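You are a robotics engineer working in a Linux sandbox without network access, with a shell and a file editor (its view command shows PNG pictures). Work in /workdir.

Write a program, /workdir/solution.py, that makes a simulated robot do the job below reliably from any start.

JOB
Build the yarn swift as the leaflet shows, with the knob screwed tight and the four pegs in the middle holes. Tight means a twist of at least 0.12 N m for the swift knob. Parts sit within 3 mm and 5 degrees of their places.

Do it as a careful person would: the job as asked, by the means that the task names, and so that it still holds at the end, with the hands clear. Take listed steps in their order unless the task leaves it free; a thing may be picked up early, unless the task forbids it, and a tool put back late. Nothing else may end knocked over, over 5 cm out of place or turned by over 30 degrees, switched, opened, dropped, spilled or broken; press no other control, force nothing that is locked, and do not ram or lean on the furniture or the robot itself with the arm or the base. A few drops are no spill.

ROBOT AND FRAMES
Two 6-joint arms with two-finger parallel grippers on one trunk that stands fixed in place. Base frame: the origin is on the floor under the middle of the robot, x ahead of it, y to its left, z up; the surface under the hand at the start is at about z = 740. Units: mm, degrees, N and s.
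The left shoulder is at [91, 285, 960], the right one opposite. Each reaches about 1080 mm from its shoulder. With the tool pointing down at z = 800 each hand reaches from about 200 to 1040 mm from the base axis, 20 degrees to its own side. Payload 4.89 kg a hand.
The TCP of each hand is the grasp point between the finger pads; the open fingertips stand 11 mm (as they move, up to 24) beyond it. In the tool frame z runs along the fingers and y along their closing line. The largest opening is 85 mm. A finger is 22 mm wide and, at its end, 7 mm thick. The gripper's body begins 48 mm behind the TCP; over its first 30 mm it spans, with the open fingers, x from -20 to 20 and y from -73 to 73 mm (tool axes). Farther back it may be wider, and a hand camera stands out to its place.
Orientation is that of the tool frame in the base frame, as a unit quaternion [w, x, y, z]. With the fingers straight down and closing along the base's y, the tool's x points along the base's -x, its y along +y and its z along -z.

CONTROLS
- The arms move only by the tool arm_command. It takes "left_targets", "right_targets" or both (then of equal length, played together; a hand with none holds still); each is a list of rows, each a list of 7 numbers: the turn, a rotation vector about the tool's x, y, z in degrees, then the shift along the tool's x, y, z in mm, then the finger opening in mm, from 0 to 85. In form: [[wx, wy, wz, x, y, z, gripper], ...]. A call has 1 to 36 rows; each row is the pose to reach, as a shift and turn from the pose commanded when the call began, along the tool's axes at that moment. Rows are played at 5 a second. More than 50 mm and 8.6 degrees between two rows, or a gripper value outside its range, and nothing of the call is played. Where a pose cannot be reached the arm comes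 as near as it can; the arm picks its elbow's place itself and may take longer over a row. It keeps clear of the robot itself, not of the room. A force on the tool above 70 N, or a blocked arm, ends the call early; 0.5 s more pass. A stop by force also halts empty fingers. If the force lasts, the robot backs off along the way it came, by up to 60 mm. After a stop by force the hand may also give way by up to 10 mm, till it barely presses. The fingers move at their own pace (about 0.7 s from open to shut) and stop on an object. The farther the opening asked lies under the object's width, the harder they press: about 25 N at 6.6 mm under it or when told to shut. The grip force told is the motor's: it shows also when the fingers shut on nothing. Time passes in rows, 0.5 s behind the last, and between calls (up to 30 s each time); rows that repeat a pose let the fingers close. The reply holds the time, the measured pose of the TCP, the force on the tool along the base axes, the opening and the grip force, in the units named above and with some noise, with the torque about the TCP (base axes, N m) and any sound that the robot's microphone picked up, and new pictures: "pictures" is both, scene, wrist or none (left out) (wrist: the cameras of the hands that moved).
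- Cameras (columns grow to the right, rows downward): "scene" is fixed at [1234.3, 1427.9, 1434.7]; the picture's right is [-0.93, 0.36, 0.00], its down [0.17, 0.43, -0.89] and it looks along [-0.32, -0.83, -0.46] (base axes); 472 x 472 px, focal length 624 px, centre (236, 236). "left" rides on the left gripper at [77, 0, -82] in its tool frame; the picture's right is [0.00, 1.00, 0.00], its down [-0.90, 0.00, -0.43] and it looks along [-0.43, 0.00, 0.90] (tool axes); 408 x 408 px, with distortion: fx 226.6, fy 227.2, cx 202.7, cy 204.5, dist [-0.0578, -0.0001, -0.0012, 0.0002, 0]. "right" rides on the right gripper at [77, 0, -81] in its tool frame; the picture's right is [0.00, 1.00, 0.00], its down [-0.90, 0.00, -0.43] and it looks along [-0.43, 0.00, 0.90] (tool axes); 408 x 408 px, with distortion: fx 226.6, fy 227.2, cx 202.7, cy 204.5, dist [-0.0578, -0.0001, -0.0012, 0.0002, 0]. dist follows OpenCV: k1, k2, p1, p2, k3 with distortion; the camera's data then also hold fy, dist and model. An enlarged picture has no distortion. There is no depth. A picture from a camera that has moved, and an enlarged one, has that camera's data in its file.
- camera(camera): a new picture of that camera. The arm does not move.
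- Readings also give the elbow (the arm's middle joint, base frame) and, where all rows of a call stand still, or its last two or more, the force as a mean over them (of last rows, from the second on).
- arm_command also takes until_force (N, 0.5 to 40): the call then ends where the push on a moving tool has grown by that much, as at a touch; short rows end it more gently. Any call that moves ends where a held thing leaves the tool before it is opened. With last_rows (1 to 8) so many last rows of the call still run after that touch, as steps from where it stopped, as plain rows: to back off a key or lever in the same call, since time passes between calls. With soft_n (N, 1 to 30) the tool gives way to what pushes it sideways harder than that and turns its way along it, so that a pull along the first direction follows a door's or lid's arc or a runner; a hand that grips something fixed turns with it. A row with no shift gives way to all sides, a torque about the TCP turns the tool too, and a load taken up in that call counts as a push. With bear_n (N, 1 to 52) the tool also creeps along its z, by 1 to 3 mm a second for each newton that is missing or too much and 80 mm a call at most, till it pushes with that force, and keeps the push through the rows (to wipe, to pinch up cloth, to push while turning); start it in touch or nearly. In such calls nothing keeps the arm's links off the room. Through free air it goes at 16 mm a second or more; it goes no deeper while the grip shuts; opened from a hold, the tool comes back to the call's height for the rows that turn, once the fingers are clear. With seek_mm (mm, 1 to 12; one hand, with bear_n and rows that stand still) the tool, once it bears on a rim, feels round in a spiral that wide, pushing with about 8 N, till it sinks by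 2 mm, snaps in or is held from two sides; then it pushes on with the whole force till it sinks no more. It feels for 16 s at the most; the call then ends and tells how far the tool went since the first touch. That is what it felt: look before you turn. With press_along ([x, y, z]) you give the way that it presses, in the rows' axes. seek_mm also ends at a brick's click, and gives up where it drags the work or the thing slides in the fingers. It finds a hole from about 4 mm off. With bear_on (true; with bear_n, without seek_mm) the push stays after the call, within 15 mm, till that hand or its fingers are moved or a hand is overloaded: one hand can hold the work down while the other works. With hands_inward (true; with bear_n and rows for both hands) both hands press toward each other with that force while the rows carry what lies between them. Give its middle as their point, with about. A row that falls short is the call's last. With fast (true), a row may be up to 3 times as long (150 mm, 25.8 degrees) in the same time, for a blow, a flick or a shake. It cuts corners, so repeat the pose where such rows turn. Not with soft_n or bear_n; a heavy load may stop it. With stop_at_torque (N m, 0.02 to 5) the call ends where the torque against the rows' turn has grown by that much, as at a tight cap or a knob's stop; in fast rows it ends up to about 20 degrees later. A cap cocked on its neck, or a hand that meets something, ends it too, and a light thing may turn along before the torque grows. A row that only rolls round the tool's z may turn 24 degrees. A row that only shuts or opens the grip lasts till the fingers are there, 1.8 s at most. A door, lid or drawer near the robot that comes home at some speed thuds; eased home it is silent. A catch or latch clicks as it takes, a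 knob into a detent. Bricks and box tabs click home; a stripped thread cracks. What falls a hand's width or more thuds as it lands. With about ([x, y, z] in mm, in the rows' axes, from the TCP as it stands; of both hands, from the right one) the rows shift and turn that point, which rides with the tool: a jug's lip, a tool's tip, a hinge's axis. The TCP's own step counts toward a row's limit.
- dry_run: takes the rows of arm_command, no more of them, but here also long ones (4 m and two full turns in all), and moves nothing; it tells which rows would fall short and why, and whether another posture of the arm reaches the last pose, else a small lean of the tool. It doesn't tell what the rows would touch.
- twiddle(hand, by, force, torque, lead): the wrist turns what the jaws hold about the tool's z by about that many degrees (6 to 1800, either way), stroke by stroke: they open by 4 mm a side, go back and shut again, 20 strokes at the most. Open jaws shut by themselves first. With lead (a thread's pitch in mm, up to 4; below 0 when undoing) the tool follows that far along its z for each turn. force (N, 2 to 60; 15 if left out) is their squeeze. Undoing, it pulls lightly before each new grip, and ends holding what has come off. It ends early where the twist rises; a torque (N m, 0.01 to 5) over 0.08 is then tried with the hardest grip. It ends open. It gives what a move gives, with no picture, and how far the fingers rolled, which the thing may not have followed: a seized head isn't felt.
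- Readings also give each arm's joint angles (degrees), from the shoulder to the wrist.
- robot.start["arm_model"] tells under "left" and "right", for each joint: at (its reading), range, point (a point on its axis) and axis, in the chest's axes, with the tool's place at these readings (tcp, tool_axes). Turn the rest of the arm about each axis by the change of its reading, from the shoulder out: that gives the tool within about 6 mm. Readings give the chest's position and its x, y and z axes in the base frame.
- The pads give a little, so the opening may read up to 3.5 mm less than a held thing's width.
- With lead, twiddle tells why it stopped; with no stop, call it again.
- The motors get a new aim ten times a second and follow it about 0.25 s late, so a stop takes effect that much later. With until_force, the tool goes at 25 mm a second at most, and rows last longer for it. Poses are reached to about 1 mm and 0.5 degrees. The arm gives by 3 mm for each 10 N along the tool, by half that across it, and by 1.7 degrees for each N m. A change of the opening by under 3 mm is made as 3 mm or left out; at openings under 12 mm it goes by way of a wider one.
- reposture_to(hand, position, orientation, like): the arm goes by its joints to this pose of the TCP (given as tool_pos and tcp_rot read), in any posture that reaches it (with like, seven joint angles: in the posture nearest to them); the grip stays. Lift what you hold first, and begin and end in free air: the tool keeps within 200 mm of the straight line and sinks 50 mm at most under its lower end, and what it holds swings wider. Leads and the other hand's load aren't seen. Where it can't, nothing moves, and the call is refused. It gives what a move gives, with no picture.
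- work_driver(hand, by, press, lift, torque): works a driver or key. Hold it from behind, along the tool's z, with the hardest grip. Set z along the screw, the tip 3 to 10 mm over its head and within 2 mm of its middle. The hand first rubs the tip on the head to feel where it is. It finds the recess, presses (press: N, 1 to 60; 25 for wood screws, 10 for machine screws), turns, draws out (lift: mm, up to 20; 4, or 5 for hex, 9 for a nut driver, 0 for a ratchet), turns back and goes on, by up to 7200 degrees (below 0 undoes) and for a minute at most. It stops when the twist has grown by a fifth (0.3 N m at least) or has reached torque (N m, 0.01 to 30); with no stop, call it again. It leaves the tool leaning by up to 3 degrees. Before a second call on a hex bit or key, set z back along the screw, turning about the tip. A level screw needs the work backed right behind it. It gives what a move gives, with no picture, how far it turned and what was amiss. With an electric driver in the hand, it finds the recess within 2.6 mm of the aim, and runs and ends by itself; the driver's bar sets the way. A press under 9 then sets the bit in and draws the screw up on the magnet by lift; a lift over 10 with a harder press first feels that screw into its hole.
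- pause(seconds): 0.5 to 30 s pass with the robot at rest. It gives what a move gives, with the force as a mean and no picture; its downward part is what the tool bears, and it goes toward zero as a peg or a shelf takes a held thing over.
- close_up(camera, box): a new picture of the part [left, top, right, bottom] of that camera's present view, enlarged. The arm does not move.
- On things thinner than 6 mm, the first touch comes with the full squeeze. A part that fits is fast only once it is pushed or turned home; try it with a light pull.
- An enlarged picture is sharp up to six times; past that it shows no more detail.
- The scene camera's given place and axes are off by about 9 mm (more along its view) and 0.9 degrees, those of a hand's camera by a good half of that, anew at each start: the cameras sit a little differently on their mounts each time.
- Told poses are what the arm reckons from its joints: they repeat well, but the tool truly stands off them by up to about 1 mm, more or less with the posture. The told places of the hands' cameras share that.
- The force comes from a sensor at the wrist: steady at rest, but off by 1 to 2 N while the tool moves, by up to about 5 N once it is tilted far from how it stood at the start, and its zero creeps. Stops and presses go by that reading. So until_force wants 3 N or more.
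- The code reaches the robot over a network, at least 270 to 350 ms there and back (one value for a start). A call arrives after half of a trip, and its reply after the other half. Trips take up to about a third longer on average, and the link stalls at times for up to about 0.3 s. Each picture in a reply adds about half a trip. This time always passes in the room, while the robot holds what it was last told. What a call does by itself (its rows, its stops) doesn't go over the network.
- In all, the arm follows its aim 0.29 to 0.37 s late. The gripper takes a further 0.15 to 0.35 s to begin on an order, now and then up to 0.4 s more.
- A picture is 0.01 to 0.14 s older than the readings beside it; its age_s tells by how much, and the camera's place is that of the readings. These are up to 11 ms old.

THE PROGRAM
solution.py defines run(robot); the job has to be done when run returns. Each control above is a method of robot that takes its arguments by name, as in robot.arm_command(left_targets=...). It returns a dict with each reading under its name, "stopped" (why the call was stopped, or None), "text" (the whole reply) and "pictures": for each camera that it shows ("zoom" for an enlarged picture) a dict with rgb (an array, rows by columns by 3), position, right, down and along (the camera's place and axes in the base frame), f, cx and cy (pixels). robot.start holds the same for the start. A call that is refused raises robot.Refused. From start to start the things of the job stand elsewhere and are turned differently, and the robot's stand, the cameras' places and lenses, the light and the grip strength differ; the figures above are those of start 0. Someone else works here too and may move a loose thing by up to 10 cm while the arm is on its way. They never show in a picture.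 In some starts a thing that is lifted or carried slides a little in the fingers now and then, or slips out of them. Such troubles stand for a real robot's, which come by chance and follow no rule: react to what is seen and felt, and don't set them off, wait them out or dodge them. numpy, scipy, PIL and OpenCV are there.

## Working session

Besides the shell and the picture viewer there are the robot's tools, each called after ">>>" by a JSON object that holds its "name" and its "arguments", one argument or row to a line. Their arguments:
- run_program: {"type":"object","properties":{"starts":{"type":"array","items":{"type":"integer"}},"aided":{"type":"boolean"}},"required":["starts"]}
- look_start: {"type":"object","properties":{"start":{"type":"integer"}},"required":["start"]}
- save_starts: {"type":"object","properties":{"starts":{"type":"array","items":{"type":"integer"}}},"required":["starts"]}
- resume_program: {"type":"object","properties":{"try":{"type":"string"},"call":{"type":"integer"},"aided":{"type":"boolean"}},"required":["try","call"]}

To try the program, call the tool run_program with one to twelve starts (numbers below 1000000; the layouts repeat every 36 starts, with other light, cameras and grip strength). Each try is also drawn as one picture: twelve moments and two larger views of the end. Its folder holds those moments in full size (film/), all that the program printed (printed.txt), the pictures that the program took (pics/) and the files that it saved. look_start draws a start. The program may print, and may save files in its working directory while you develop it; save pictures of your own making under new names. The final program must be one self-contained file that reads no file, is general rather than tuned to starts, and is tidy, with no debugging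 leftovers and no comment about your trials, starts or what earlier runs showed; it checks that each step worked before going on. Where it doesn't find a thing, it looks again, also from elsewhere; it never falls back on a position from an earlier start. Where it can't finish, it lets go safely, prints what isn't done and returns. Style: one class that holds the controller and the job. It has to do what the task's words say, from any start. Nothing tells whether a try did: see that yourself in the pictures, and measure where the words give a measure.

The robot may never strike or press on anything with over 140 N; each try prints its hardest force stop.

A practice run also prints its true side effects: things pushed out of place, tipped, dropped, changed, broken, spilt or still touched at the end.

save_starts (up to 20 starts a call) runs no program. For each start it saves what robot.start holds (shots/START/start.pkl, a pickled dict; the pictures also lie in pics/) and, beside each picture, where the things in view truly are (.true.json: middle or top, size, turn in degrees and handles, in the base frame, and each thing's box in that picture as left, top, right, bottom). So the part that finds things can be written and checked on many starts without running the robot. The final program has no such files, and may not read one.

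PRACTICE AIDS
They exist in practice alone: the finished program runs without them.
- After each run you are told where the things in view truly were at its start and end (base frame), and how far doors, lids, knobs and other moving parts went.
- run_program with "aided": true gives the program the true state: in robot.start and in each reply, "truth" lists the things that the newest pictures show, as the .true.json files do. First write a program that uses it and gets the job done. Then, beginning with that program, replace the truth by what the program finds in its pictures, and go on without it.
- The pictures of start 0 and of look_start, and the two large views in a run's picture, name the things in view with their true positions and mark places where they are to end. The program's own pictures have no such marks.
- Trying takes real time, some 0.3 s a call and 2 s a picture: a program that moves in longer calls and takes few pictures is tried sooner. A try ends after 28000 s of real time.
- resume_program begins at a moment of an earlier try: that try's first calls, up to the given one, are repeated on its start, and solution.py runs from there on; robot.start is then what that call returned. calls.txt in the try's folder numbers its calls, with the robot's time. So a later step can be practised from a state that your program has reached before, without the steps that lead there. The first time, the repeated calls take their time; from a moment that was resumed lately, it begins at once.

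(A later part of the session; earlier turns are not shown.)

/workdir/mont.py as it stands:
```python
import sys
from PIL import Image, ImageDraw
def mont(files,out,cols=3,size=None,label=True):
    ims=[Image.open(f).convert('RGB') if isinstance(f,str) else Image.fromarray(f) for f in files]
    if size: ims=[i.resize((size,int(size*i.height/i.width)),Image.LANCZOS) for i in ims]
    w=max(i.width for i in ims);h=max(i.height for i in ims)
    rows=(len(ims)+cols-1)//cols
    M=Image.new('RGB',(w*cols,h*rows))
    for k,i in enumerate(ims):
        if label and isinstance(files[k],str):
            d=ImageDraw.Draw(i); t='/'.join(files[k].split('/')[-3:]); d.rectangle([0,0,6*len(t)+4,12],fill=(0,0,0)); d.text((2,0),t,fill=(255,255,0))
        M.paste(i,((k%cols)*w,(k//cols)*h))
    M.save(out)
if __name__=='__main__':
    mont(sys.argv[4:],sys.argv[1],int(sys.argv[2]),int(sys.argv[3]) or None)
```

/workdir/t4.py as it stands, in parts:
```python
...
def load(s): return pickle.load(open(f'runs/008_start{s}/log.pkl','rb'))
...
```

>>> {"name": "run_program", "arguments": {
  "starts": [20,21,22,23,24,25,26,27,28,29]
}}

```text
start 20: the program ran to its end; ended at 2359 s after 797 calls; force stops 0; side effects: swift peg3 on the floor; picture: runs/072_start20/film.png
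truly, at the start (base frame, mm): swift base middle [852.0, 266.0, 780.0], turned -117.0 degrees; nylon bush middle [625.0, 154.0, 767.0], turned -162.0 degrees; swift arm middle [1108.0, 543.0, 758.0], turned -37.0 degrees; swift arm middle [1067.0, 489.0, 758.0], turned -37.0 degrees; brass collar middle [563.0, 134.0, 764.0], turned -162.0 degrees; swift peg middle [654.0, 90.0, 810.0], turned -162.0 degrees; swift peg middle [624.0, 33.0, 810.0], turned -162.0 degrees; swift peg middle [566.0, 62.0, 810.0], turned -162.0 degrees; swift peg middle [536.0, 5.0, 810.0], turned -162.0 degrees; swift knob middle [506.0, 116.0, 771.0], turned -162.0 degrees; swift peg board middle [583.0, 83.0, 750.0], turned -162.0 degrees
truly, at the end (base frame, mm): swift base middle [851.0, 266.0, 780.0], turned -126.0 degrees; nylon bush middle [851.0, 266.0, 779.0], turned -176.0 degrees; swift arm middle [851.0, 266.0, 795.0], turned -47.0 degrees; swift arm middle [851.0, 266.0, 795.0], turned 43.0 degrees; brass collar middle [851.0, 266.0, 808.0], turned 180.0 degrees; swift peg middle [943.0, 168.0, 853.0], turned 128.0 degrees; swift peg middle [949.0, 359.0, 853.0], turned 143.0 degrees; swift peg middle [753.0, 174.0, 853.0], turned -163.0 degrees; swift peg middle [249.0, 235.0, 8.0], turned 43.0 degrees; swift knob middle [851.0, 266.0, 825.0], turned 108.0 degrees; swift peg board middle [583.0, 83.0, 750.0], turned -162.0 degrees
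done: finding the parts
done: bush on the spindle
lower arm on the spindle: the lower arm has left the fingers
lower arm on the spindle: the lower arm has left the fingers
done: lower arm on the spindle
done: upper arm crosswise
done: collar on the spindle
done: knob screwed tight
done: peg 1 in a middle hole
done: peg 2 in a middle hole
done: peg 3 in a middle hole
peg 4 in a middle hole: the peg has left the fingers
peg 4 in a middle hole: no peg is left in the board
peg 4 in a middle hole: no peg is left in the board
peg 4 in a middle hole: no peg is left in the board
peg 4 in a middle hole: no peg is left in the board
peg 4 in a middle hole: no peg is left in the board
peg 4 in a middle hole: no peg is left in the board
peg 4 in a middle hole: no peg is left in the board
done: hands clear
not done: peg 4 in a middle hole

start 21: the program ran to its end; ended at 930 s after 388 calls; force stops 0; side effects: none; picture: runs/072_start21/film.png
truly, at the start (base frame, mm): swift base middle [873.0, 275.0, 780.0], turned -125.0 degrees; nylon bush middle [568.0, 154.0, 767.0], turned -132.0 degrees; swift arm middle [1109.0, 520.0, 758.0], turned -34.0 degrees; swift arm middle [1072.0, 464.0, 758.0], turned -34.0 degrees; brass collar middle [524.0, 105.0, 764.0], turned -132.0 degrees; swift peg middle [625.0, 112.0, 810.0], turned -132.0 degrees; swift peg middle [627.0, 48.0, 810.0], turned -132.0 degrees; swift peg middle [563.0, 44.0, 810.0], turned -132.0 degrees; swift peg middle [566.0, -21.0, 810.0], turned -132.0 degrees; swift knob middle [484.0, 60.0, 771.0], turned -132.0 degrees; swift peg board middle [567.0, 71.0, 750.0], turned -132.0 degrees
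truly, at the end (base frame, mm): swift base middle [872.0, 275.0, 780.0], turned -134.0 degrees; nylon bush middle [872.0, 275.0, 779.0], turned -149.0 degrees; swift arm middle [872.0, 275.0, 795.0], turned -67.0 degrees; swift arm middle [872.0, 275.0, 795.0], turned 23.0 degrees; brass collar middle [872.0, 275.0, 808.0], turned -109.0 degrees; swift peg middle [996.0, 328.0, 853.0], turned 147.0 degrees; swift peg middle [925.0, 151.0, 853.0], turned 138.0 degrees; swift peg middle [818.0, 399.0, 853.0], turned -131.0 degrees; swift peg middle [748.0, 222.0, 853.0], turned -131.0 degrees; swift knob middle [872.0, 275.0, 825.0], turned 179.0 degrees; swift peg board middle [567.0, 71.0, 750.0], turned -132.0 degrees
done: finding the parts
bush on the spindle: the bush has left the fingers
bush on the spindle: the bush has left the fingers
bush on the spindle: the arm was stopped: stopped in row 17 (left hand): the held thing left the tool; the commanded pose is now the measured one
done: bush on the spindle
done: lower arm on the spindle
done: upper arm crosswise
done: collar on the spindle
done: knob screwed tight
done: peg 1 in a middle hole
done: peg 2 in a middle hole
done: peg 3 in a middle hole
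done: peg 4 in a middle hole
done: hands clear
The swift is built.

start 22: the program ran to its end; ended at 726 s after 298 calls; force stops 0; side effects: none; picture: runs/072_start22/film.png
truly, at the start (base frame, mm): swift base middle [828.0, 263.0, 780.0], turned -115.0 degrees; nylon bush middle [598.0, 207.0, 767.0], turned -152.0 degrees; swift arm middle [1083.0, 523.0, 758.0], turned -43.0 degrees; swift arm middle [1036.0, 473.0, 758.0], turned -43.0 degrees; brass collar middle [539.0, 176.0, 764.0], turned -152.0 degrees; swift peg middle [637.0, 148.0, 810.0], turned -152.0 degrees; swift peg middle [617.0, 87.0, 810.0], turned -152.0 degrees; swift peg middle [555.0, 105.0, 810.0], turned -152.0 degrees; swift peg middle [536.0, 44.0, 810.0], turned -152.0 degrees; swift knob middle [486.0, 147.0, 771.0], turned -152.0 degrees; swift peg board middle [569.0, 129.0, 750.0], turned -152.0 degrees
truly, at the end (base frame, mm): swift base middle [750.0, 255.0, 780.0], turned -115.0 degrees; nylon bush middle [750.0, 255.0, 779.0], turned -152.0 degrees; swift arm middle [750.0, 256.0, 795.0], turned -20.0 degrees; swift arm middle [750.0, 256.0, 795.0], turned -109.0 degrees; brass collar middle [750.0, 255.0, 808.0], turned -153.0 degrees; swift peg middle [877.0, 210.0, 854.0], turned -161.0 degrees; swift peg middle [795.0, 383.0, 853.0], turned -145.0 degrees; swift peg middle [705.0, 128.0, 854.0], turned -149.0 degrees; swift peg middle [623.0, 301.0, 854.0], turned -152.0 degrees; swift knob middle [750.0, 255.0, 825.0], turned 66.0 degrees; swift peg board middle [569.0, 129.0, 750.0], turned -152.0 degrees
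done: finding the parts
done: bush on the spindle
done: lower arm on the spindle
upper arm crosswise: the upper arm has left the fingers
done: upper arm crosswise
done: collar on the spindle
done: knob screwed tight
done: peg 1 in a middle hole
done: peg 2 in a middle hole
done: peg 3 in a middle hole
done: peg 4 in a middle hole
done: hands clear
The swift is built.

start 23: the program ran to its end; ended at 815 s after 315 calls; force stops 0; side effects: none; picture: runs/072_start23/film.png
truly, at the start (base frame, mm): swift base middle [785.0, 441.0, 780.0], turned -140.0 degrees; nylon bush middle [467.0, 302.0, 767.0], turned -127.0 degrees; swift arm middle [1008.0, 630.0, 758.0], turned -44.0 degrees; swift arm middle [961.0, 581.0, 758.0], turned -44.0 degrees; brass collar middle [427.0, 249.0, 764.0], turned -127.0 degrees; swift peg middle [527.0, 265.0, 810.0], turned -127.0 degrees; swift peg middle [535.0, 201.0, 810.0], turned -127.0 degrees; swift peg middle [471.0, 192.0, 810.0], turned -127.0 degrees; swift peg middle [479.0, 128.0, 810.0], turned -127.0 degrees; swift knob middle [390.0, 202.0, 771.0], turned -127.0 degrees; swift peg board middle [473.0, 219.0, 750.0], turned -127.0 degrees
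truly, at the end (base frame, mm): swift base middle [785.0, 441.0, 780.0], turned -148.0 degrees; nylon bush middle [785.0, 442.0, 779.0], turned -133.0 degrees; swift arm middle [785.0, 441.0, 795.0], turned -50.0 degrees; swift arm middle [785.0, 441.0, 795.0], turned -140.0 degrees; brass collar middle [785.0, 441.0, 808.0], turned -178.0 degrees; swift peg middle [889.0, 528.0, 853.0], turned -128.0 degrees; swift peg middle [872.0, 337.0, 853.0], turned -129.0 degrees; swift peg middle [699.0, 545.0, 853.0], turned -127.0 degrees; swift peg middle [682.0, 354.0, 854.0], turned -127.0 degrees; swift knob middle [785.0, 441.0, 825.0], turned 115.0 degrees; swift peg board middle [473.0, 219.0, 750.0], turned -127.0 degrees
done: finding the parts
bush on the spindle: the bush is no longer where it was
done: bush on the spindle
done: lower arm on the spindle
done: upper arm crosswise
done: collar on the spindle
done: knob screwed tight
done: peg 1 in a middle hole
done: peg 2 in a middle hole
done: peg 3 in a middle hole
done: peg 4 in a middle hole
done: hands clear
The swift is built.

start 24: the program ran to its end; ended at 708 s after 282 calls; force stops 0; side effects: none; picture: runs/072_start24/film.png
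truly, at the start (base frame, mm): swift base middle [891.0, 301.0, 780.0], turned -147.0 degrees; nylon bush middle [572.0, 155.0, 767.0], turned -138.0 degrees; swift arm middle [1090.0, 465.0, 758.0], turned -40.0 degrees; swift arm middle [1046.0, 413.0, 758.0], turned -40.0 degrees; brass collar middle [522.0, 111.0, 764.0], turned -138.0 degrees; swift peg middle [624.0, 107.0, 810.0], turned -138.0 degrees; swift peg middle [619.0, 43.0, 810.0], turned -138.0 degrees; swift peg middle [555.0, 46.0, 810.0], turned -138.0 degrees; swift peg middle [550.0, -18.0, 810.0], turned -138.0 degrees; swift knob middle [478.0, 71.0, 771.0], turned -138.0 degrees; swift peg board middle [562.0, 72.0, 750.0], turned -138.0 degrees
truly, at the end (base frame, mm): swift base middle [890.0, 302.0, 780.0], turned -157.0 degrees; nylon bush middle [891.0, 301.0, 779.0], turned -153.0 degrees; swift arm middle [891.0, 301.0, 795.0], turned -46.0 degrees; swift arm middle [891.0, 302.0, 795.0], turned 44.0 degrees; brass collar middle [890.0, 301.0, 808.0], turned -174.0 degrees; swift peg middle [985.0, 204.0, 854.0], turned 122.0 degrees; swift peg middle [988.0, 395.0, 853.0], turned 165.0 degrees; swift peg middle [793.0, 208.0, 853.0], turned -138.0 degrees; swift peg middle [797.0, 399.0, 854.0], turned -138.0 degrees; swift knob middle [890.0, 302.0, 825.0], turned 110.0 degrees; swift peg board middle [562.0, 72.0, 750.0], turned -138.0 degrees
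done: finding the parts
done: bush on the spindle
done: lower arm on the spindle
done: upper arm crosswise
done: collar on the spindle
done: knob screwed tight
done: peg 1 in a middle hole
done: peg 2 in a middle hole
done: peg 3 in a middle hole
done: peg 4 in a middle hole
done: hands clear
The swift is built.

start 25: the program ran to its end; ended at 748 s after 298 calls; force stops 0; side effects: none; picture: runs/072_start25/film.png
truly, at the start (base frame, mm): swift base middle [839.0, 275.0, 780.0], turned -164.0 degrees; nylon bush middle [543.0, 158.0, 767.0], turned -129.0 degrees; swift arm middle [1096.0, 509.0, 758.0], turned -37.0 degrees; swift arm middle [1055.0, 455.0, 758.0], turned -37.0 degrees; brass collar middle [501.0, 107.0, 764.0], turned -129.0 degrees; swift peg middle [602.0, 119.0, 810.0], turned -129.0 degrees; swift peg middle [607.0, 54.0, 810.0], turned -129.0 degrees; swift peg middle [543.0, 47.0, 810.0], turned -129.0 degrees; swift peg middle [549.0, -17.0, 810.0], turned -129.0 degrees; swift knob middle [463.0, 60.0, 771.0], turned -129.0 degrees; swift peg board middle [546.0, 75.0, 750.0], turned -129.0 degrees
truly, at the end (base frame, mm): swift base middle [839.0, 275.0, 780.0], turned -178.0 degrees; nylon bush middle [840.0, 275.0, 779.0], turned -148.0 degrees; swift arm middle [840.0, 275.0, 795.0], turned -44.0 degrees; swift arm middle [840.0, 275.0, 795.0], turned -134.0 degrees; brass collar middle [839.0, 275.0, 808.0], turned -172.0 degrees; swift peg middle [936.0, 181.0, 854.0], turned 149.0 degrees; swift peg middle [934.0, 371.0, 853.0], turned -162.0 degrees; swift peg middle [745.0, 178.0, 853.0], turned -129.0 degrees; swift peg middle [743.0, 369.0, 853.0], turned -130.0 degrees; swift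 knob middle [839.0, 275.0, 825.0], turned 110.0 degrees; swift peg board middle [546.0, 75.0, 750.0], turned -129.0 degrees
done: finding the parts
bush on the spindle: the fingers missed the bush
done: bush on the spindle
done: lower arm on the spindle
done: upper arm crosswise
done: collar on the spindle
done: knob screwed tight
done: peg 1 in a middle hole
done: peg 2 in a middle hole
done: peg 3 in a middle hole
done: peg 4 in a middle hole
done: hands clear
The swift is built.

start 26: the program ran to its end; ended at 706 s after 284 calls; force stops 0; side effects: none; picture: runs/072_start26/film.png
truly, at the start (base frame, mm): swift base middle [812.0, 446.0, 780.0], turned -150.0 degrees; nylon bush middle [479.0, 266.0, 767.0], turned -119.0 degrees; swift arm middle [1027.0, 631.0, 758.0], turned -30.0 degrees; swift arm middle [993.0, 572.0, 758.0], turned -30.0 degrees; brass collar middle [448.0, 209.0, 764.0], turned -119.0 degrees; swift peg middle [544.0, 239.0, 810.0], turned -119.0 degrees; swift peg middle [562.0, 177.0, 810.0], turned -119.0 degrees; swift peg middle [500.0, 158.0, 810.0], turned -119.0 degrees; swift peg middle [517.0, 96.0, 810.0], turned -119.0 degrees; swift knob middle [419.0, 156.0, 771.0], turned -119.0 degrees; swift peg board middle [498.0, 186.0, 750.0], turned -119.0 degrees
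truly, at the end (base frame, mm): swift base middle [812.0, 446.0, 780.0], turned -158.0 degrees; nylon bush middle [812.0, 446.0, 779.0], turned -123.0 degrees; swift arm middle [813.0, 446.0, 795.0], turned -34.0 degrees; swift arm middle [812.0, 446.0, 795.0], turned -124.0 degrees; brass collar middle [812.0, 446.0, 808.0], turned -142.0 degrees; swift peg middle [924.0, 370.0, 854.0], turned -118.0 degrees; swift peg middle [889.0, 557.0, 853.0], turned -106.0 degrees; swift peg middle [736.0, 335.0, 854.0], turned -117.0 degrees; swift peg middle [701.0, 522.0, 853.0], turned -119.0 degrees; swift knob middle [812.0, 446.0, 825.0], turned 129.0 degrees; swift peg board middle [498.0, 186.0, 750.0], turned -119.0 degrees
done: finding the parts
done: bush on the spindle
done: lower arm on the spindle
done: upper arm crosswise
done: collar on the spindle
done: knob screwed tight
done: peg 1 in a middle hole
done: peg 2 in a middle hole
done: peg 3 in a middle hole
done: peg 4 in a middle hole
done: hands clear
The swift is built.

start 27: the program ran to its end; ended at 784 s after 321 calls; force stops 0; side effects: none; picture: runs/072_start27/film.png
truly, at the start (base frame, mm): swift base middle [811.0, 280.0, 780.0], turned -98.0 degrees; nylon bush middle [532.0, 214.0, 767.0], turned -132.0 degrees; swift arm middle [1099.0, 544.0, 758.0], turned -47.0 degrees; swift arm middle [1050.0, 498.0, 758.0], turned -47.0 degrees; brass collar middle [487.0, 166.0, 764.0], turned -132.0 degrees; swift peg middle [588.0, 172.0, 810.0], turned -132.0 degrees; swift peg middle [590.0, 108.0, 810.0], turned -132.0 degrees; swift peg middle [526.0, 104.0, 810.0], turned -132.0 degrees; swift peg middle [528.0, 40.0, 810.0], turned -132.0 degrees;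 swift knob middle [447.0, 121.0, 771.0], turned -132.0 degrees; swift peg board middle [530.0, 131.0, 750.0], turned -132.0 degrees
truly, at the end (base frame, mm): swift base middle [811.0, 280.0, 780.0], turned -107.0 degrees; nylon bush middle [811.0, 280.0, 779.0], turned -146.0 degrees; swift arm middle [811.0, 280.0, 795.0], turned -65.0 degrees; swift arm middle [811.0, 280.0, 795.0], turned 24.0 degrees; brass collar middle [811.0, 280.0, 808.0], turned -108.0 degrees; swift peg middle [934.0, 336.0, 853.0], turned -164.0 degrees; swift peg middle [868.0, 157.0, 853.0], turned -132.0 degrees; swift peg middle [754.0, 403.0, 853.0], turned -132.0 degrees; swift peg middle [688.0, 224.0, 853.0], turned -132.0 degrees; swift knob middle [811.0, 280.0, 825.0], turned 104.0 degrees; swift peg board middle [530.0, 131.0, 750.0], turned -132.0 degrees
done: finding the parts
done: bush on the spindle
done: lower arm on the spindle
done: upper arm crosswise
done: collar on the spindle
done: knob screwed tight
done: peg 1 in a middle hole
done: peg 2 in a middle hole
done: peg 3 in a middle hole
done: peg 4 in a middle hole
done: hands clear
The swift is built.

start 28: the program ran to its end; ended at 724 s after 286 calls; force stops 0; side effects: none; picture: runs/072_start28/film.png
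truly, at the start (base frame, mm): swift base middle [838.0, 295.0, 780.0], turned -134.0 degrees; nylon bush middle [589.0, 164.0, 767.0], turned -149.0 degrees; swift arm middle [1078.0, 507.0, 758.0], turned -35.0 degrees; swift arm middle [1039.0, 452.0, 758.0], turned -35.0 degrees; brass collar middle [532.0, 131.0, 764.0], turned -149.0 degrees; swift peg middle [630.0, 108.0, 810.0], turned -149.0 degrees; swift peg middle [614.0, 46.0, 810.0], turned -149.0 degrees; swift peg middle [551.0, 61.0, 810.0], turned -149.0 degrees; swift peg middle [535.0, -1.0, 810.0], turned -149.0 degrees; swift knob middle [480.0, 100.0, 771.0], turned -149.0 degrees; swift peg board middle [563.0, 85.0, 750.0], turned -149.0 degrees
truly, at the end (base frame, mm): swift base middle [837.0, 296.0, 780.0], turned -144.0 degrees; nylon bush middle [838.0, 295.0, 779.0], turned -154.0 degrees; swift arm middle [838.0, 295.0, 795.0], turned -39.0 degrees; swift arm middle [838.0, 295.0, 795.0], turned -129.0 degrees; brass collar middle [837.0, 295.0, 808.0], turned -169.0 degrees; swift peg middle [942.0, 210.0, 853.0], turned 140.0 degrees; swift peg middle [923.0, 400.0, 854.0], turned -148.0 degrees; swift peg middle [752.0, 191.0, 854.0], turned -147.0 degrees; swift peg middle [733.0, 380.0, 854.0], turned -149.0 degrees; swift knob middle [837.0, 296.0, 825.0], turned 120.0 degrees; swift peg board middle [563.0, 85.0, 750.0], turned -149.0 degrees
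done: finding the parts
done: bush on the spindle
done: lower arm on the spindle
done: upper arm crosswise
done: collar on the spindle
done: knob screwed tight
done: peg 1 in a middle hole
done: peg 2 in a middle hole
done: peg 3 in a middle hole
done: peg 4 in a middle hole
done: hands clear
The swift is built.

start 29: the program ran to its end; ended at 910 s after 363 calls; force stops 0; side effects: none; picture: runs/072_start29/film.png
truly, at the start (base frame, mm): swift base middle [831.0, 273.0, 780.0], turned -116.0 degrees; nylon bush middle [562.0, 120.0, 767.0], turned -124.0 degrees; swift arm middle [1103.0, 516.0, 758.0], turned -53.0 degrees; swift arm middle [1049.0, 475.0, 758.0], turned -53.0 degrees; brass collar middle [525.0, 65.0, 764.0], turned -124.0 degrees; swift peg middle [624.0, 87.0, 810.0], turned -124.0 degrees; swift peg middle [635.0, 24.0, 810.0], turned -124.0 degrees; swift peg middle [572.0, 10.0, 810.0], turned -124.0 degrees; swift peg middle [584.0, -53.0, 810.0], turned -124.0 degrees; swift knob middle [491.0, 15.0, 771.0], turned -124.0 degrees; swift peg board middle [573.0, 38.0, 750.0], turned -124.0 degrees
truly, at the end (base frame, mm): swift base middle [831.0, 273.0, 780.0], turned -119.0 degrees; nylon bush middle [832.0, 273.0, 779.0], turned -127.0 degrees; swift arm middle [831.0, 272.0, 795.0], turned -58.0 degrees; swift arm middle [831.0, 273.0, 795.0], turned 32.0 degrees; brass collar middle [831.0, 273.0, 808.0], turned -103.0 degrees; swift peg middle [945.0, 344.0, 854.0], turned -136.0 degrees; swift peg middle [903.0, 158.0, 853.0], turned 176.0 degrees; swift peg middle [759.0, 387.0, 853.0], turned -127.0 degrees; swift peg middle [717.0, 201.0, 853.0], turned -124.0 degrees; swift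 knob middle [831.0, 273.0, 825.0], turned -77.0 degrees; swift peg board middle [573.0, 38.0, 750.0], turned -124.0 degrees
done: finding the parts
done: bush on the spindle
done: lower arm on the spindle
done: upper arm crosswise
done: collar on the spindle
knob screwed tight: the knob is no longer where it was
done: knob screwed tight
done: peg 1 in a middle hole
done: peg 2 in a middle hole
done: peg 3 in a middle hole
done: peg 4 in a middle hole
done: hands clear
The swift is built.
```

View /workdir/runs/072_start20/film.png

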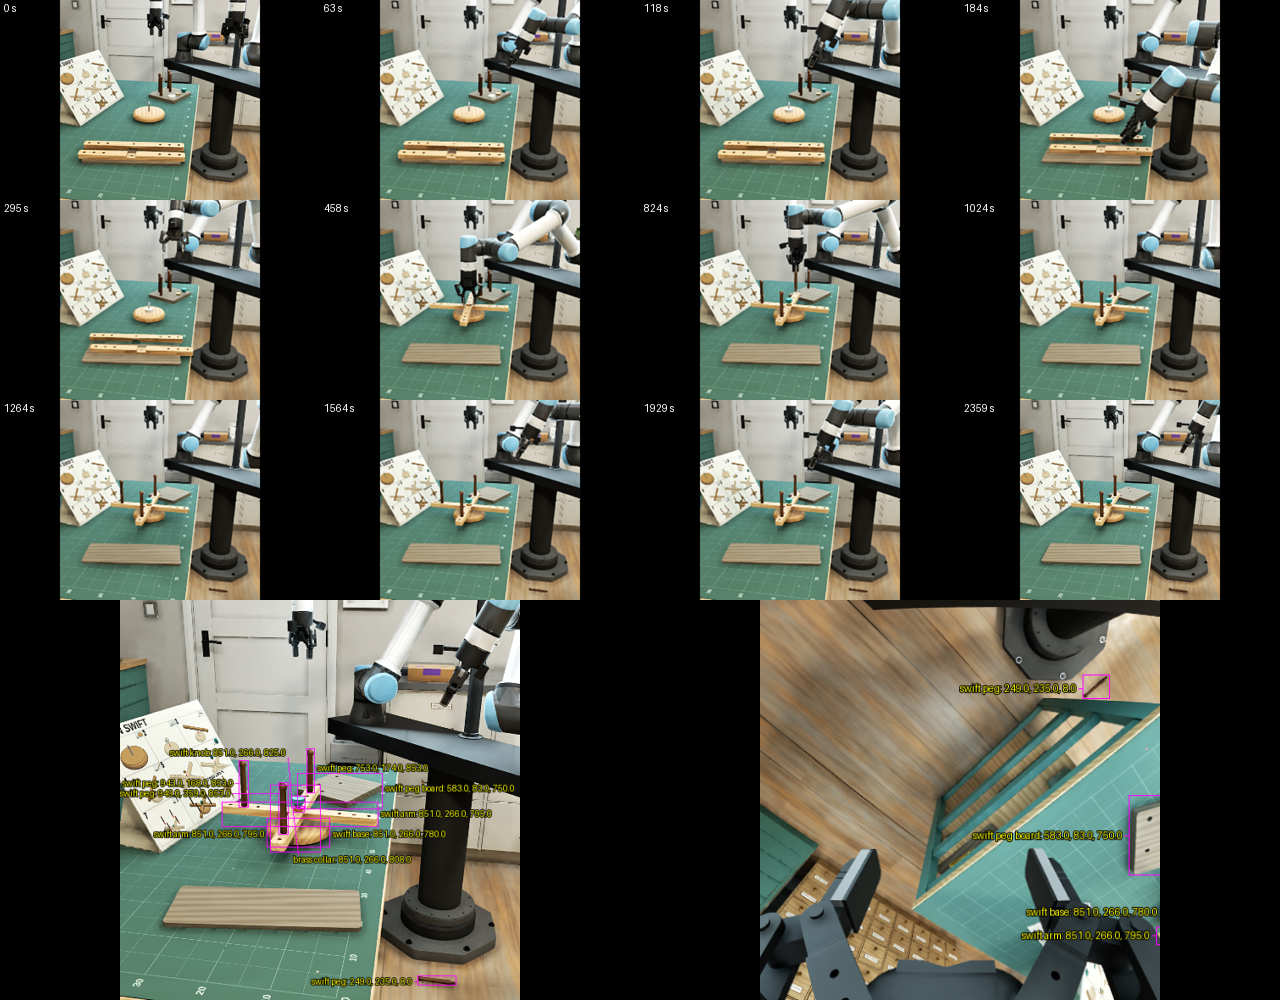

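```bash
cd /workdir; ls runs/072_start20; grep -n "pause" runs/072_start20/calls.txt | head -20; sed -n '/def peg_lean/,/def measure_fallen/p;/def aim_peg/,/def empty_holes/p' src/d_job.py
```

```text
calls.txt
film
film.png
pics
printed.txt
solution.py
107:107 207.2 s pause
108:108 209.6 s pause
133:133 267.2 s pause
134:134 269.5 s pause
360:360 871.5 s pause
361:361 873.9 s pause
    def peg_lean(self, hole):
        """The least lean, camera underneath, with which the hand can stand a peg in this hole."""
        ball, points = hole + self.SHOULDER * UP, self.obstacles()
        for lean in (0, -8, -16, -24, -30, -36):
            offers = [(0, ball - 6 * self.axes((yaw, 0, lean))[:, 2], (yaw, 0, lean)) for yaw in range(0, 360, 15)]
            choice = self.best_pose(offers, 33, points, 75)
            if choice and self.clearance(*choice, 33, points) > 8:
                return lean
        raise RuntimeError('a peg hole is out of reach')

    def fetch_peg(self, lean):
        """Takes a peg by its ball and draws it out of the board."""
        for pic in self.over_pegs():
            pegs = sorted(self.take_stock(pic), key=lambda peg: self.apart(peg, self.base))
            if pegs:
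                break
        else:
            self.pegs, self.loose['peg'] = [], self.thing('peg', self.base.p)
            raise RuntimeError('no peg is left in the board')
        for peg in pegs:
            offers = [(0, peg.p - 6 * self.axes((yaw, 0, lean))[:, 2], (yaw, 0, lean)) for yaw in range(0, 360, 10)]
            choice = self.best_pose(offers, 38, self.obstacles(peg), 60)
            if choice:
                break
        else:
            raise RuntimeError('the hand cannot get at a peg')
        p, attitude = choice
        self.set_fingers(38)
        self.travel(p + 45 * UP, attitude)
        close = self.enlarge(self.look(), peg.p - 35 * UP, 50)
        near = self.fit([(close, 'seated peg')], peg, (5, 5, 0.3, 1, 1, 0), 10)
        if near.match < 0.6:    # it may stand on its tip, beside its hole
            near = self.fit([(close, 'seated peg')], peg, (8, 8, 12, 2, 2, 0), 15)
        if near.match < 0.6:
            raise self.setback('the peg is no longer where it was')
        self.take(near, p + near.p - peg.p, attitude)
        self.pegs = [other for other in self.pegs if other is not peg]
        if self.lift(24, pace=4, until_force=10):
            raise RuntimeError('the peg does not come out of its board')

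    def measure_fallen(self, thing, first):
    def aim_peg(self, hole):
        """Measures the peg's tip and the hole in one close-up from just over it. Returns the hand's yaw."""
        for _ in range(4):
            ball = self.hole(*hole) + self.SHOULDER * UP
            offers = [(0, *self.carrying(ball, yaw)) for yaw in range(0, 360, 10)]
            choice = self.best_pose(offers, 33, self.obstacles(), 45)
            if not choice:
                self.put_back()
                raise RuntimeError('the hand cannot get over the peg hole')
            p, attitude = choice
            self.travel(p + 42 * UP + 4 * self.heading(attitude[0]), attitude)
            pic = self.look()
            if not self.check_peg(pic) or self.tilt(self.in_hand()) > 3:
                continue
            arm = max(self.fit_built_arms(pic), key=lambda arm: arm.pieces + 2 * (arm.kind == hole[0]))
            if arm.pieces >= 2:
                self.note_arm(arm)
                close = self.enlarge(pic, self.hole(*hole) + 12 * UP, 52)
                peg = self.fit([(pic, 'peg'), (close, 'peg')], self.in_hand(), (0, 0, 2, 2, 3, 0), 5, held=True)
                arm = self.fit([(close, 'arm')], self.built[hole[0]], (1, 1, 0.3, 0, 0, 0.7), 5)
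                if peg.match > 0.5 and arm.pieces:
                    self.note_in_hand(peg)
                    self.note_arm(arm)
                    return attitude[0]
            self.find_swift()
        raise RuntimeError('the peg and its hole cannot be made out')

    def lower_peg(self, point, yaw, hover=9):
        """Lowers the peg's tip at a point of the arm's top till it touches. Returns how far it has gone in."""
        over = point + (self.TIP + hover) * UP
        if self.in_hand().p[2] < over[2]:
            self.lift(over[2] - self.in_hand().p[2], pace=4)
        self.settle(*self.carrying(over, yaw))
        if not self.lift(-35 - hover, pace=2, until_force=4):
            raise RuntimeError('the peg has missed the arm')
        return point[2] + self.TIP - self.in_hand().p[2] - self.YIELD

    def insert_peg(self, hole, yaw, slid):
        """Puts the peg's tip into the hole. In doubt, the arm's top beside it tells how far down the tip is."""
        mouth, depth = self.hole(*hole), self.TIP - self.SHOULDER
        sight = self.held.p - self.TIP * self.held.R[:, 2] - self.EYE
        if not slid and abs(self.lower_peg(mouth, yaw) - depth) < 3.5:
            return
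        short = self.lower_peg(mouth - 16 * hole[1] * self.built[hole[0]].R[:, 0], yaw, hover=20)
        self.held.p += short * sight / (sight @ self.held.R[:, 2])
        for ahead, aside in ((0, 0), (3, 0), (-3, 0), (0, 3), (0, -3), (6, 0), (-6, 0)):
            if abs(self.lower_peg(mouth + self.turned(yaw) @ [ahead, aside, 0], yaw) - depth) < 5:
                return
        raise RuntimeError('the peg does not go into its hole')

    def peg_stands(self, pic, hole):
        """Looks whether a peg stands fully in the hole, and notes it if so."""
        goal = self.thing('peg', self.hole(*hole) + self.SHOULDER * UP)
        close = self.enlarge(pic, goal.p - 40 * UP, 60)
        peg = self.fit([(close, 'seated peg')], goal, (3, 3, 3, 2, 2, 0), 8)
        foot = peg.p - self.SHOULDER * peg.R[:, 2]
        if peg.match > 0.6 and np.linalg.norm(foot - self.hole(*hole)) < 6 and peg.R[2, 2] > 0.995:
            self.seated[hole] = goal
        return hole in self.seated

    def fit_peg(self, count, again):
        """Step 7, till so many pegs stand in middle holes."""
        if again and not self.held:
            self.find_swift()
            for pic in itertools.islice(self.overviews(self.base), 2):
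                for hole in self.empty_holes():
                    self.peg_stands(pic, hole)
        if len(self.seated) >= count:
            self.loose.pop('peg', None)
            return
        hole = max(self.empty_holes(), key=lambda hole: np.linalg.norm(self.hole(*hole) - self.shoulder))
        if not self.held and 'peg' in self.loose:
            self.fetch_fallen_peg(self.peg_lean(self.hole(*hole)))
        if not self.held:
            self.fetch_peg(self.peg_lean(self.hole(*hole)))
        gripped = self.held.p
        yaw = self.aim_peg(hole)
        self.insert_peg(hole, yaw, slid=again or np.linalg.norm(self.held.p - gripped) > 3.5)
        self.release(50)
        if not self.peg_stands(self.look(), hole):
            self.loose['peg'] = self.thing('peg', np.r_[self.hole(*hole)[:2], self.table])
            raise RuntimeError('the peg does not stand in its hole')

    def empty_holes(self):
```

```bash
cd /workdir && sed -n 345,366p runs/072_start20/calls.txt; ls runs/072_start20/pics | awk -F_ '$1>=345 && $1<=375' | grep png | tr '\n' ' '; python3 - <<'E'
import glob,json,re
from mont import mont
fs=[f for f in sorted(glob.glob('runs/072_start20/pics/*.png')) if 350<=int(f.split('/')[-1][:3])<=372]
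for f in fs:
    try: print(f.split('/')[-1],json.load(open(f[:-3]+'json')).get('position'))
    except Exception as e: print(f,e)
mont(fs[:6],'tmp/m.png',3,408)
E
cat runs/072_start20/printed.txt | tail -5; grep -h "peg has left" runs/0{4,5,6,7}*/dev.txt | wc -l
```

```text
345 840.3 s arm_command
346 842.7 s arm_command
347 843.0 s camera
348 845.7 s arm_command
349 850.9 s arm_command
350 853.6 s arm_command
351 853.9 s camera
352 854.4 s close_up
353 856.2 s arm_command
354 857.8 s arm_command
355 861.1 s arm_command
356 863.2 s arm_command
357 866.2 s arm_command
358 867.4 s arm_command
359 869.2 s arm_command
360 871.5 s pause
361 873.9 s pause
362 876.0 s arm_command
363 879.0 s arm_command
364 881.4 s arm_command
365 881.7 s camera
366 883.5 s arm_command
346_left.png 350_left.png 351_zoom.png 359_left.png 360_zoom.png 366_left.png 367_zoom.png 370_left.png 374_left.png 375_zoom.png 350_left.png [653.0, -49.8, 987.9]
351_zoom.png [653.0, -49.8, 987.9]
359_left.png [920.6, 278.6, 1028.8]
360_zoom.png [920.6, 278.6, 1028.9]
366_left.png [919.5, 273.4, 1030.1]
367_zoom.png [919.5, 273.4, 1030.0]
370_left.png [526.5, 101.6, 1101.4]
peg 4 in a middle hole: no peg is left in the board
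peg 4 in a middle hole: no peg is left in the board
peg 4 in a middle hole: no peg is left in the board
done: hands clear
not done: peg 4 in a middle hole
35
```

View /workdir/tmp/m.png

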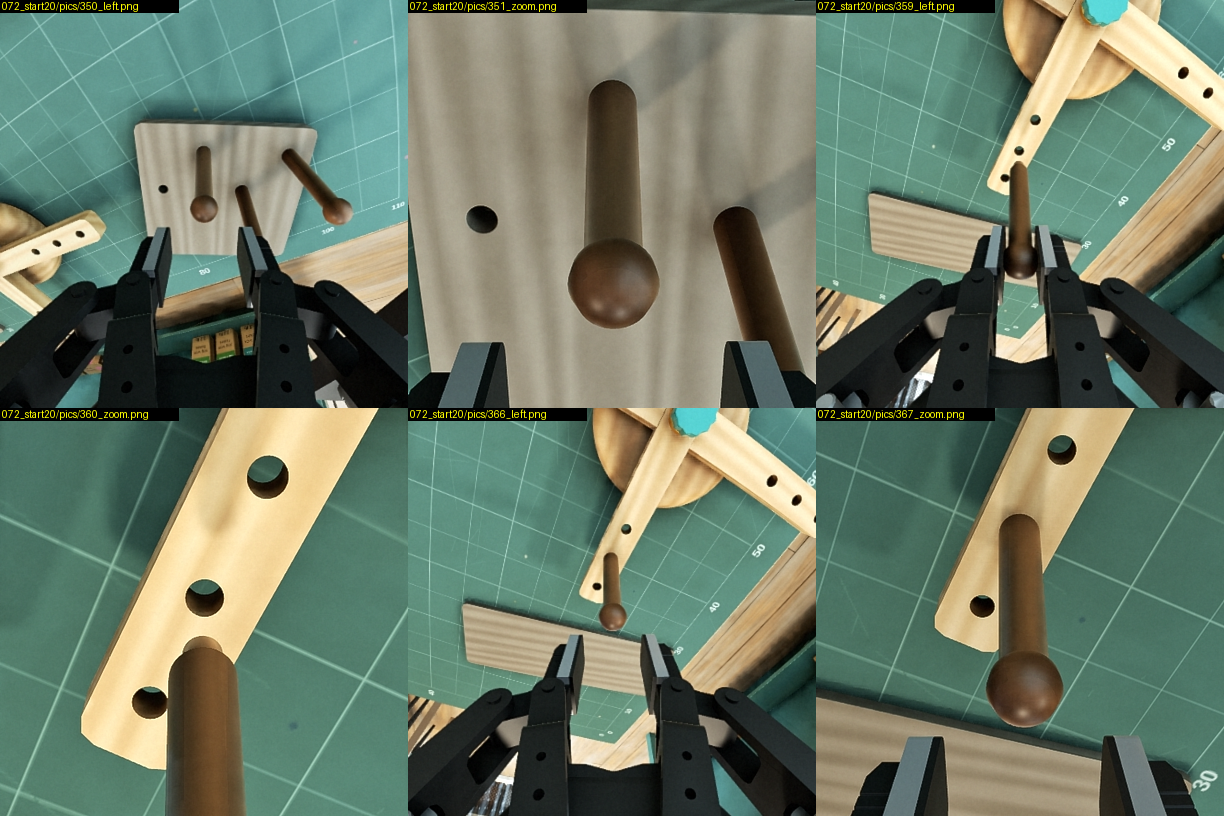

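```bash
cd /workdir && cmp solution.py runs/072_start20/solution.py && sed -n '/def screw_knob/,/def peg_lean/p' src/d_job.py; for r in runs/071_*; do echo -n "$r "; grep twiddle $r/dev.txt | tail -1 | cut -c1-260; done
```

```text
    def screw_knob(self, again):
        """Step 6: the knob is started on the thread and turned till it is tight."""
        off = np.inf
        if again and not self.held:
            self.find_swift()
            self.go_over_spindle(155)
            off = self.height_on_spindle('knob')
        if off > 9:
            if not self.held:
                self.fetch_disc('knob')
            self.start_knob()
            self.go_over_spindle(155)
            off = self.height_on_spindle('knob')
            if off > 9:
                raise RuntimeError('the knob is not on its thread')
        knob = self.thing('knob', self.base.p + (self.SEAT['knob'] + max(off, 0)) * UP)
        self.set_fingers(48)
        self.take(knob, knob.p + (7.5 + self.fingertip(32)) * UP, self.attitude() * [1, 0, 0])
        self.held, stopped = None, None
        for _ in range(5):
            self.reading = self.robot.twiddle(hand='left', by=1800, lead=self.PITCH, torque=self.TIGHT)
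            self.opening, stopped = self.gap(), self.reading['stopped']
            if stopped:
                break
        self.lift(45, pace=20)
        self.find_swift()
        self.go_over_spindle(155)
        if 'torque asked' not in (stopped or '') or self.height_on_spindle('knob') > 4.5:
            raise RuntimeError('the knob is not screwed tight')
        self.note_built('knob')

    # ------------------------------------------------------------------ step 7: the pegs

    def peg_lean(self, hole):
runs/071_start230  477.9 twiddle [823.6, 281.5, 848.3] 47.6 the twist at the wrist rose to the torque asked for ['fingers rolled: 667.0', 'strokes: 6']
runs/071_start255  581.7 twiddle [837.9, 234.4, 850.0] 46.7 the twist at the wrist rose to the torque asked for ['fingers rolled: 721.0', 'strokes: 7']
runs/071_start256  632.3 twiddle [865.4, 221.9, 845.9] 47.2 the twist at the wrist rose to the torque asked for ['fingers rolled: 741.0', 'strokes: 7']
runs/071_start257  612.6 twiddle [908.2, 347.0, 846.1] 47.5 the twist at the wrist rose to the torque asked for ['fingers rolled: 768.0', 'strokes: 7']
runs/071_start258  633.9 twiddle [880.6, 304.4, 843.4] 45.5 the twist at the wrist rose to the torque asked for ['fingers rolled: 770.0', 'strokes: 7']
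runs/071_start259  493.2 twiddle [829.4, 288.9, 844.9] 46.8 the twist at the wrist rose to the torque asked for ['fingers rolled: 663.0', 'strokes: 6']
runs/071_start260  591.3 twiddle [821.3, 338.8, 846.0] 46.7 the twist at the wrist rose to the torque asked for ['fingers rolled: 663.0', 'strokes: 6']
runs/071_start261  651.8 twiddle [811.8, 444.1, 845.9] 46.9 the twist at the wrist rose to the torque asked for ['fingers rolled: 746.0', 'strokes: 7']
runs/071_start262  584.8 twiddle [809.6, 309.0, 847.2] 47.1 the twist at the wrist rose to the torque asked for ['fingers rolled: 741.0', 'strokes: 7']
runs/071_start263  635.4 twiddle [866.3, 249.6, 847.5] 47.6 the twist at the wrist rose to the torque asked for ['fingers rolled: 663.0', 'strokes: 6']
runs/071_start264  459.9 twiddle [820.3, 423.2, 847.1] 45.8 the twist at the wrist rose to the torque asked for ['fingers rolled: 775.0', 'strokes: 7']
runs/071_start265  503.4 twiddle [817.0, 293.4, 845.9] 47.6 the twist at the wrist rose to the torque asked for ['fingers rolled: 666.0', 'strokes: 6']
```

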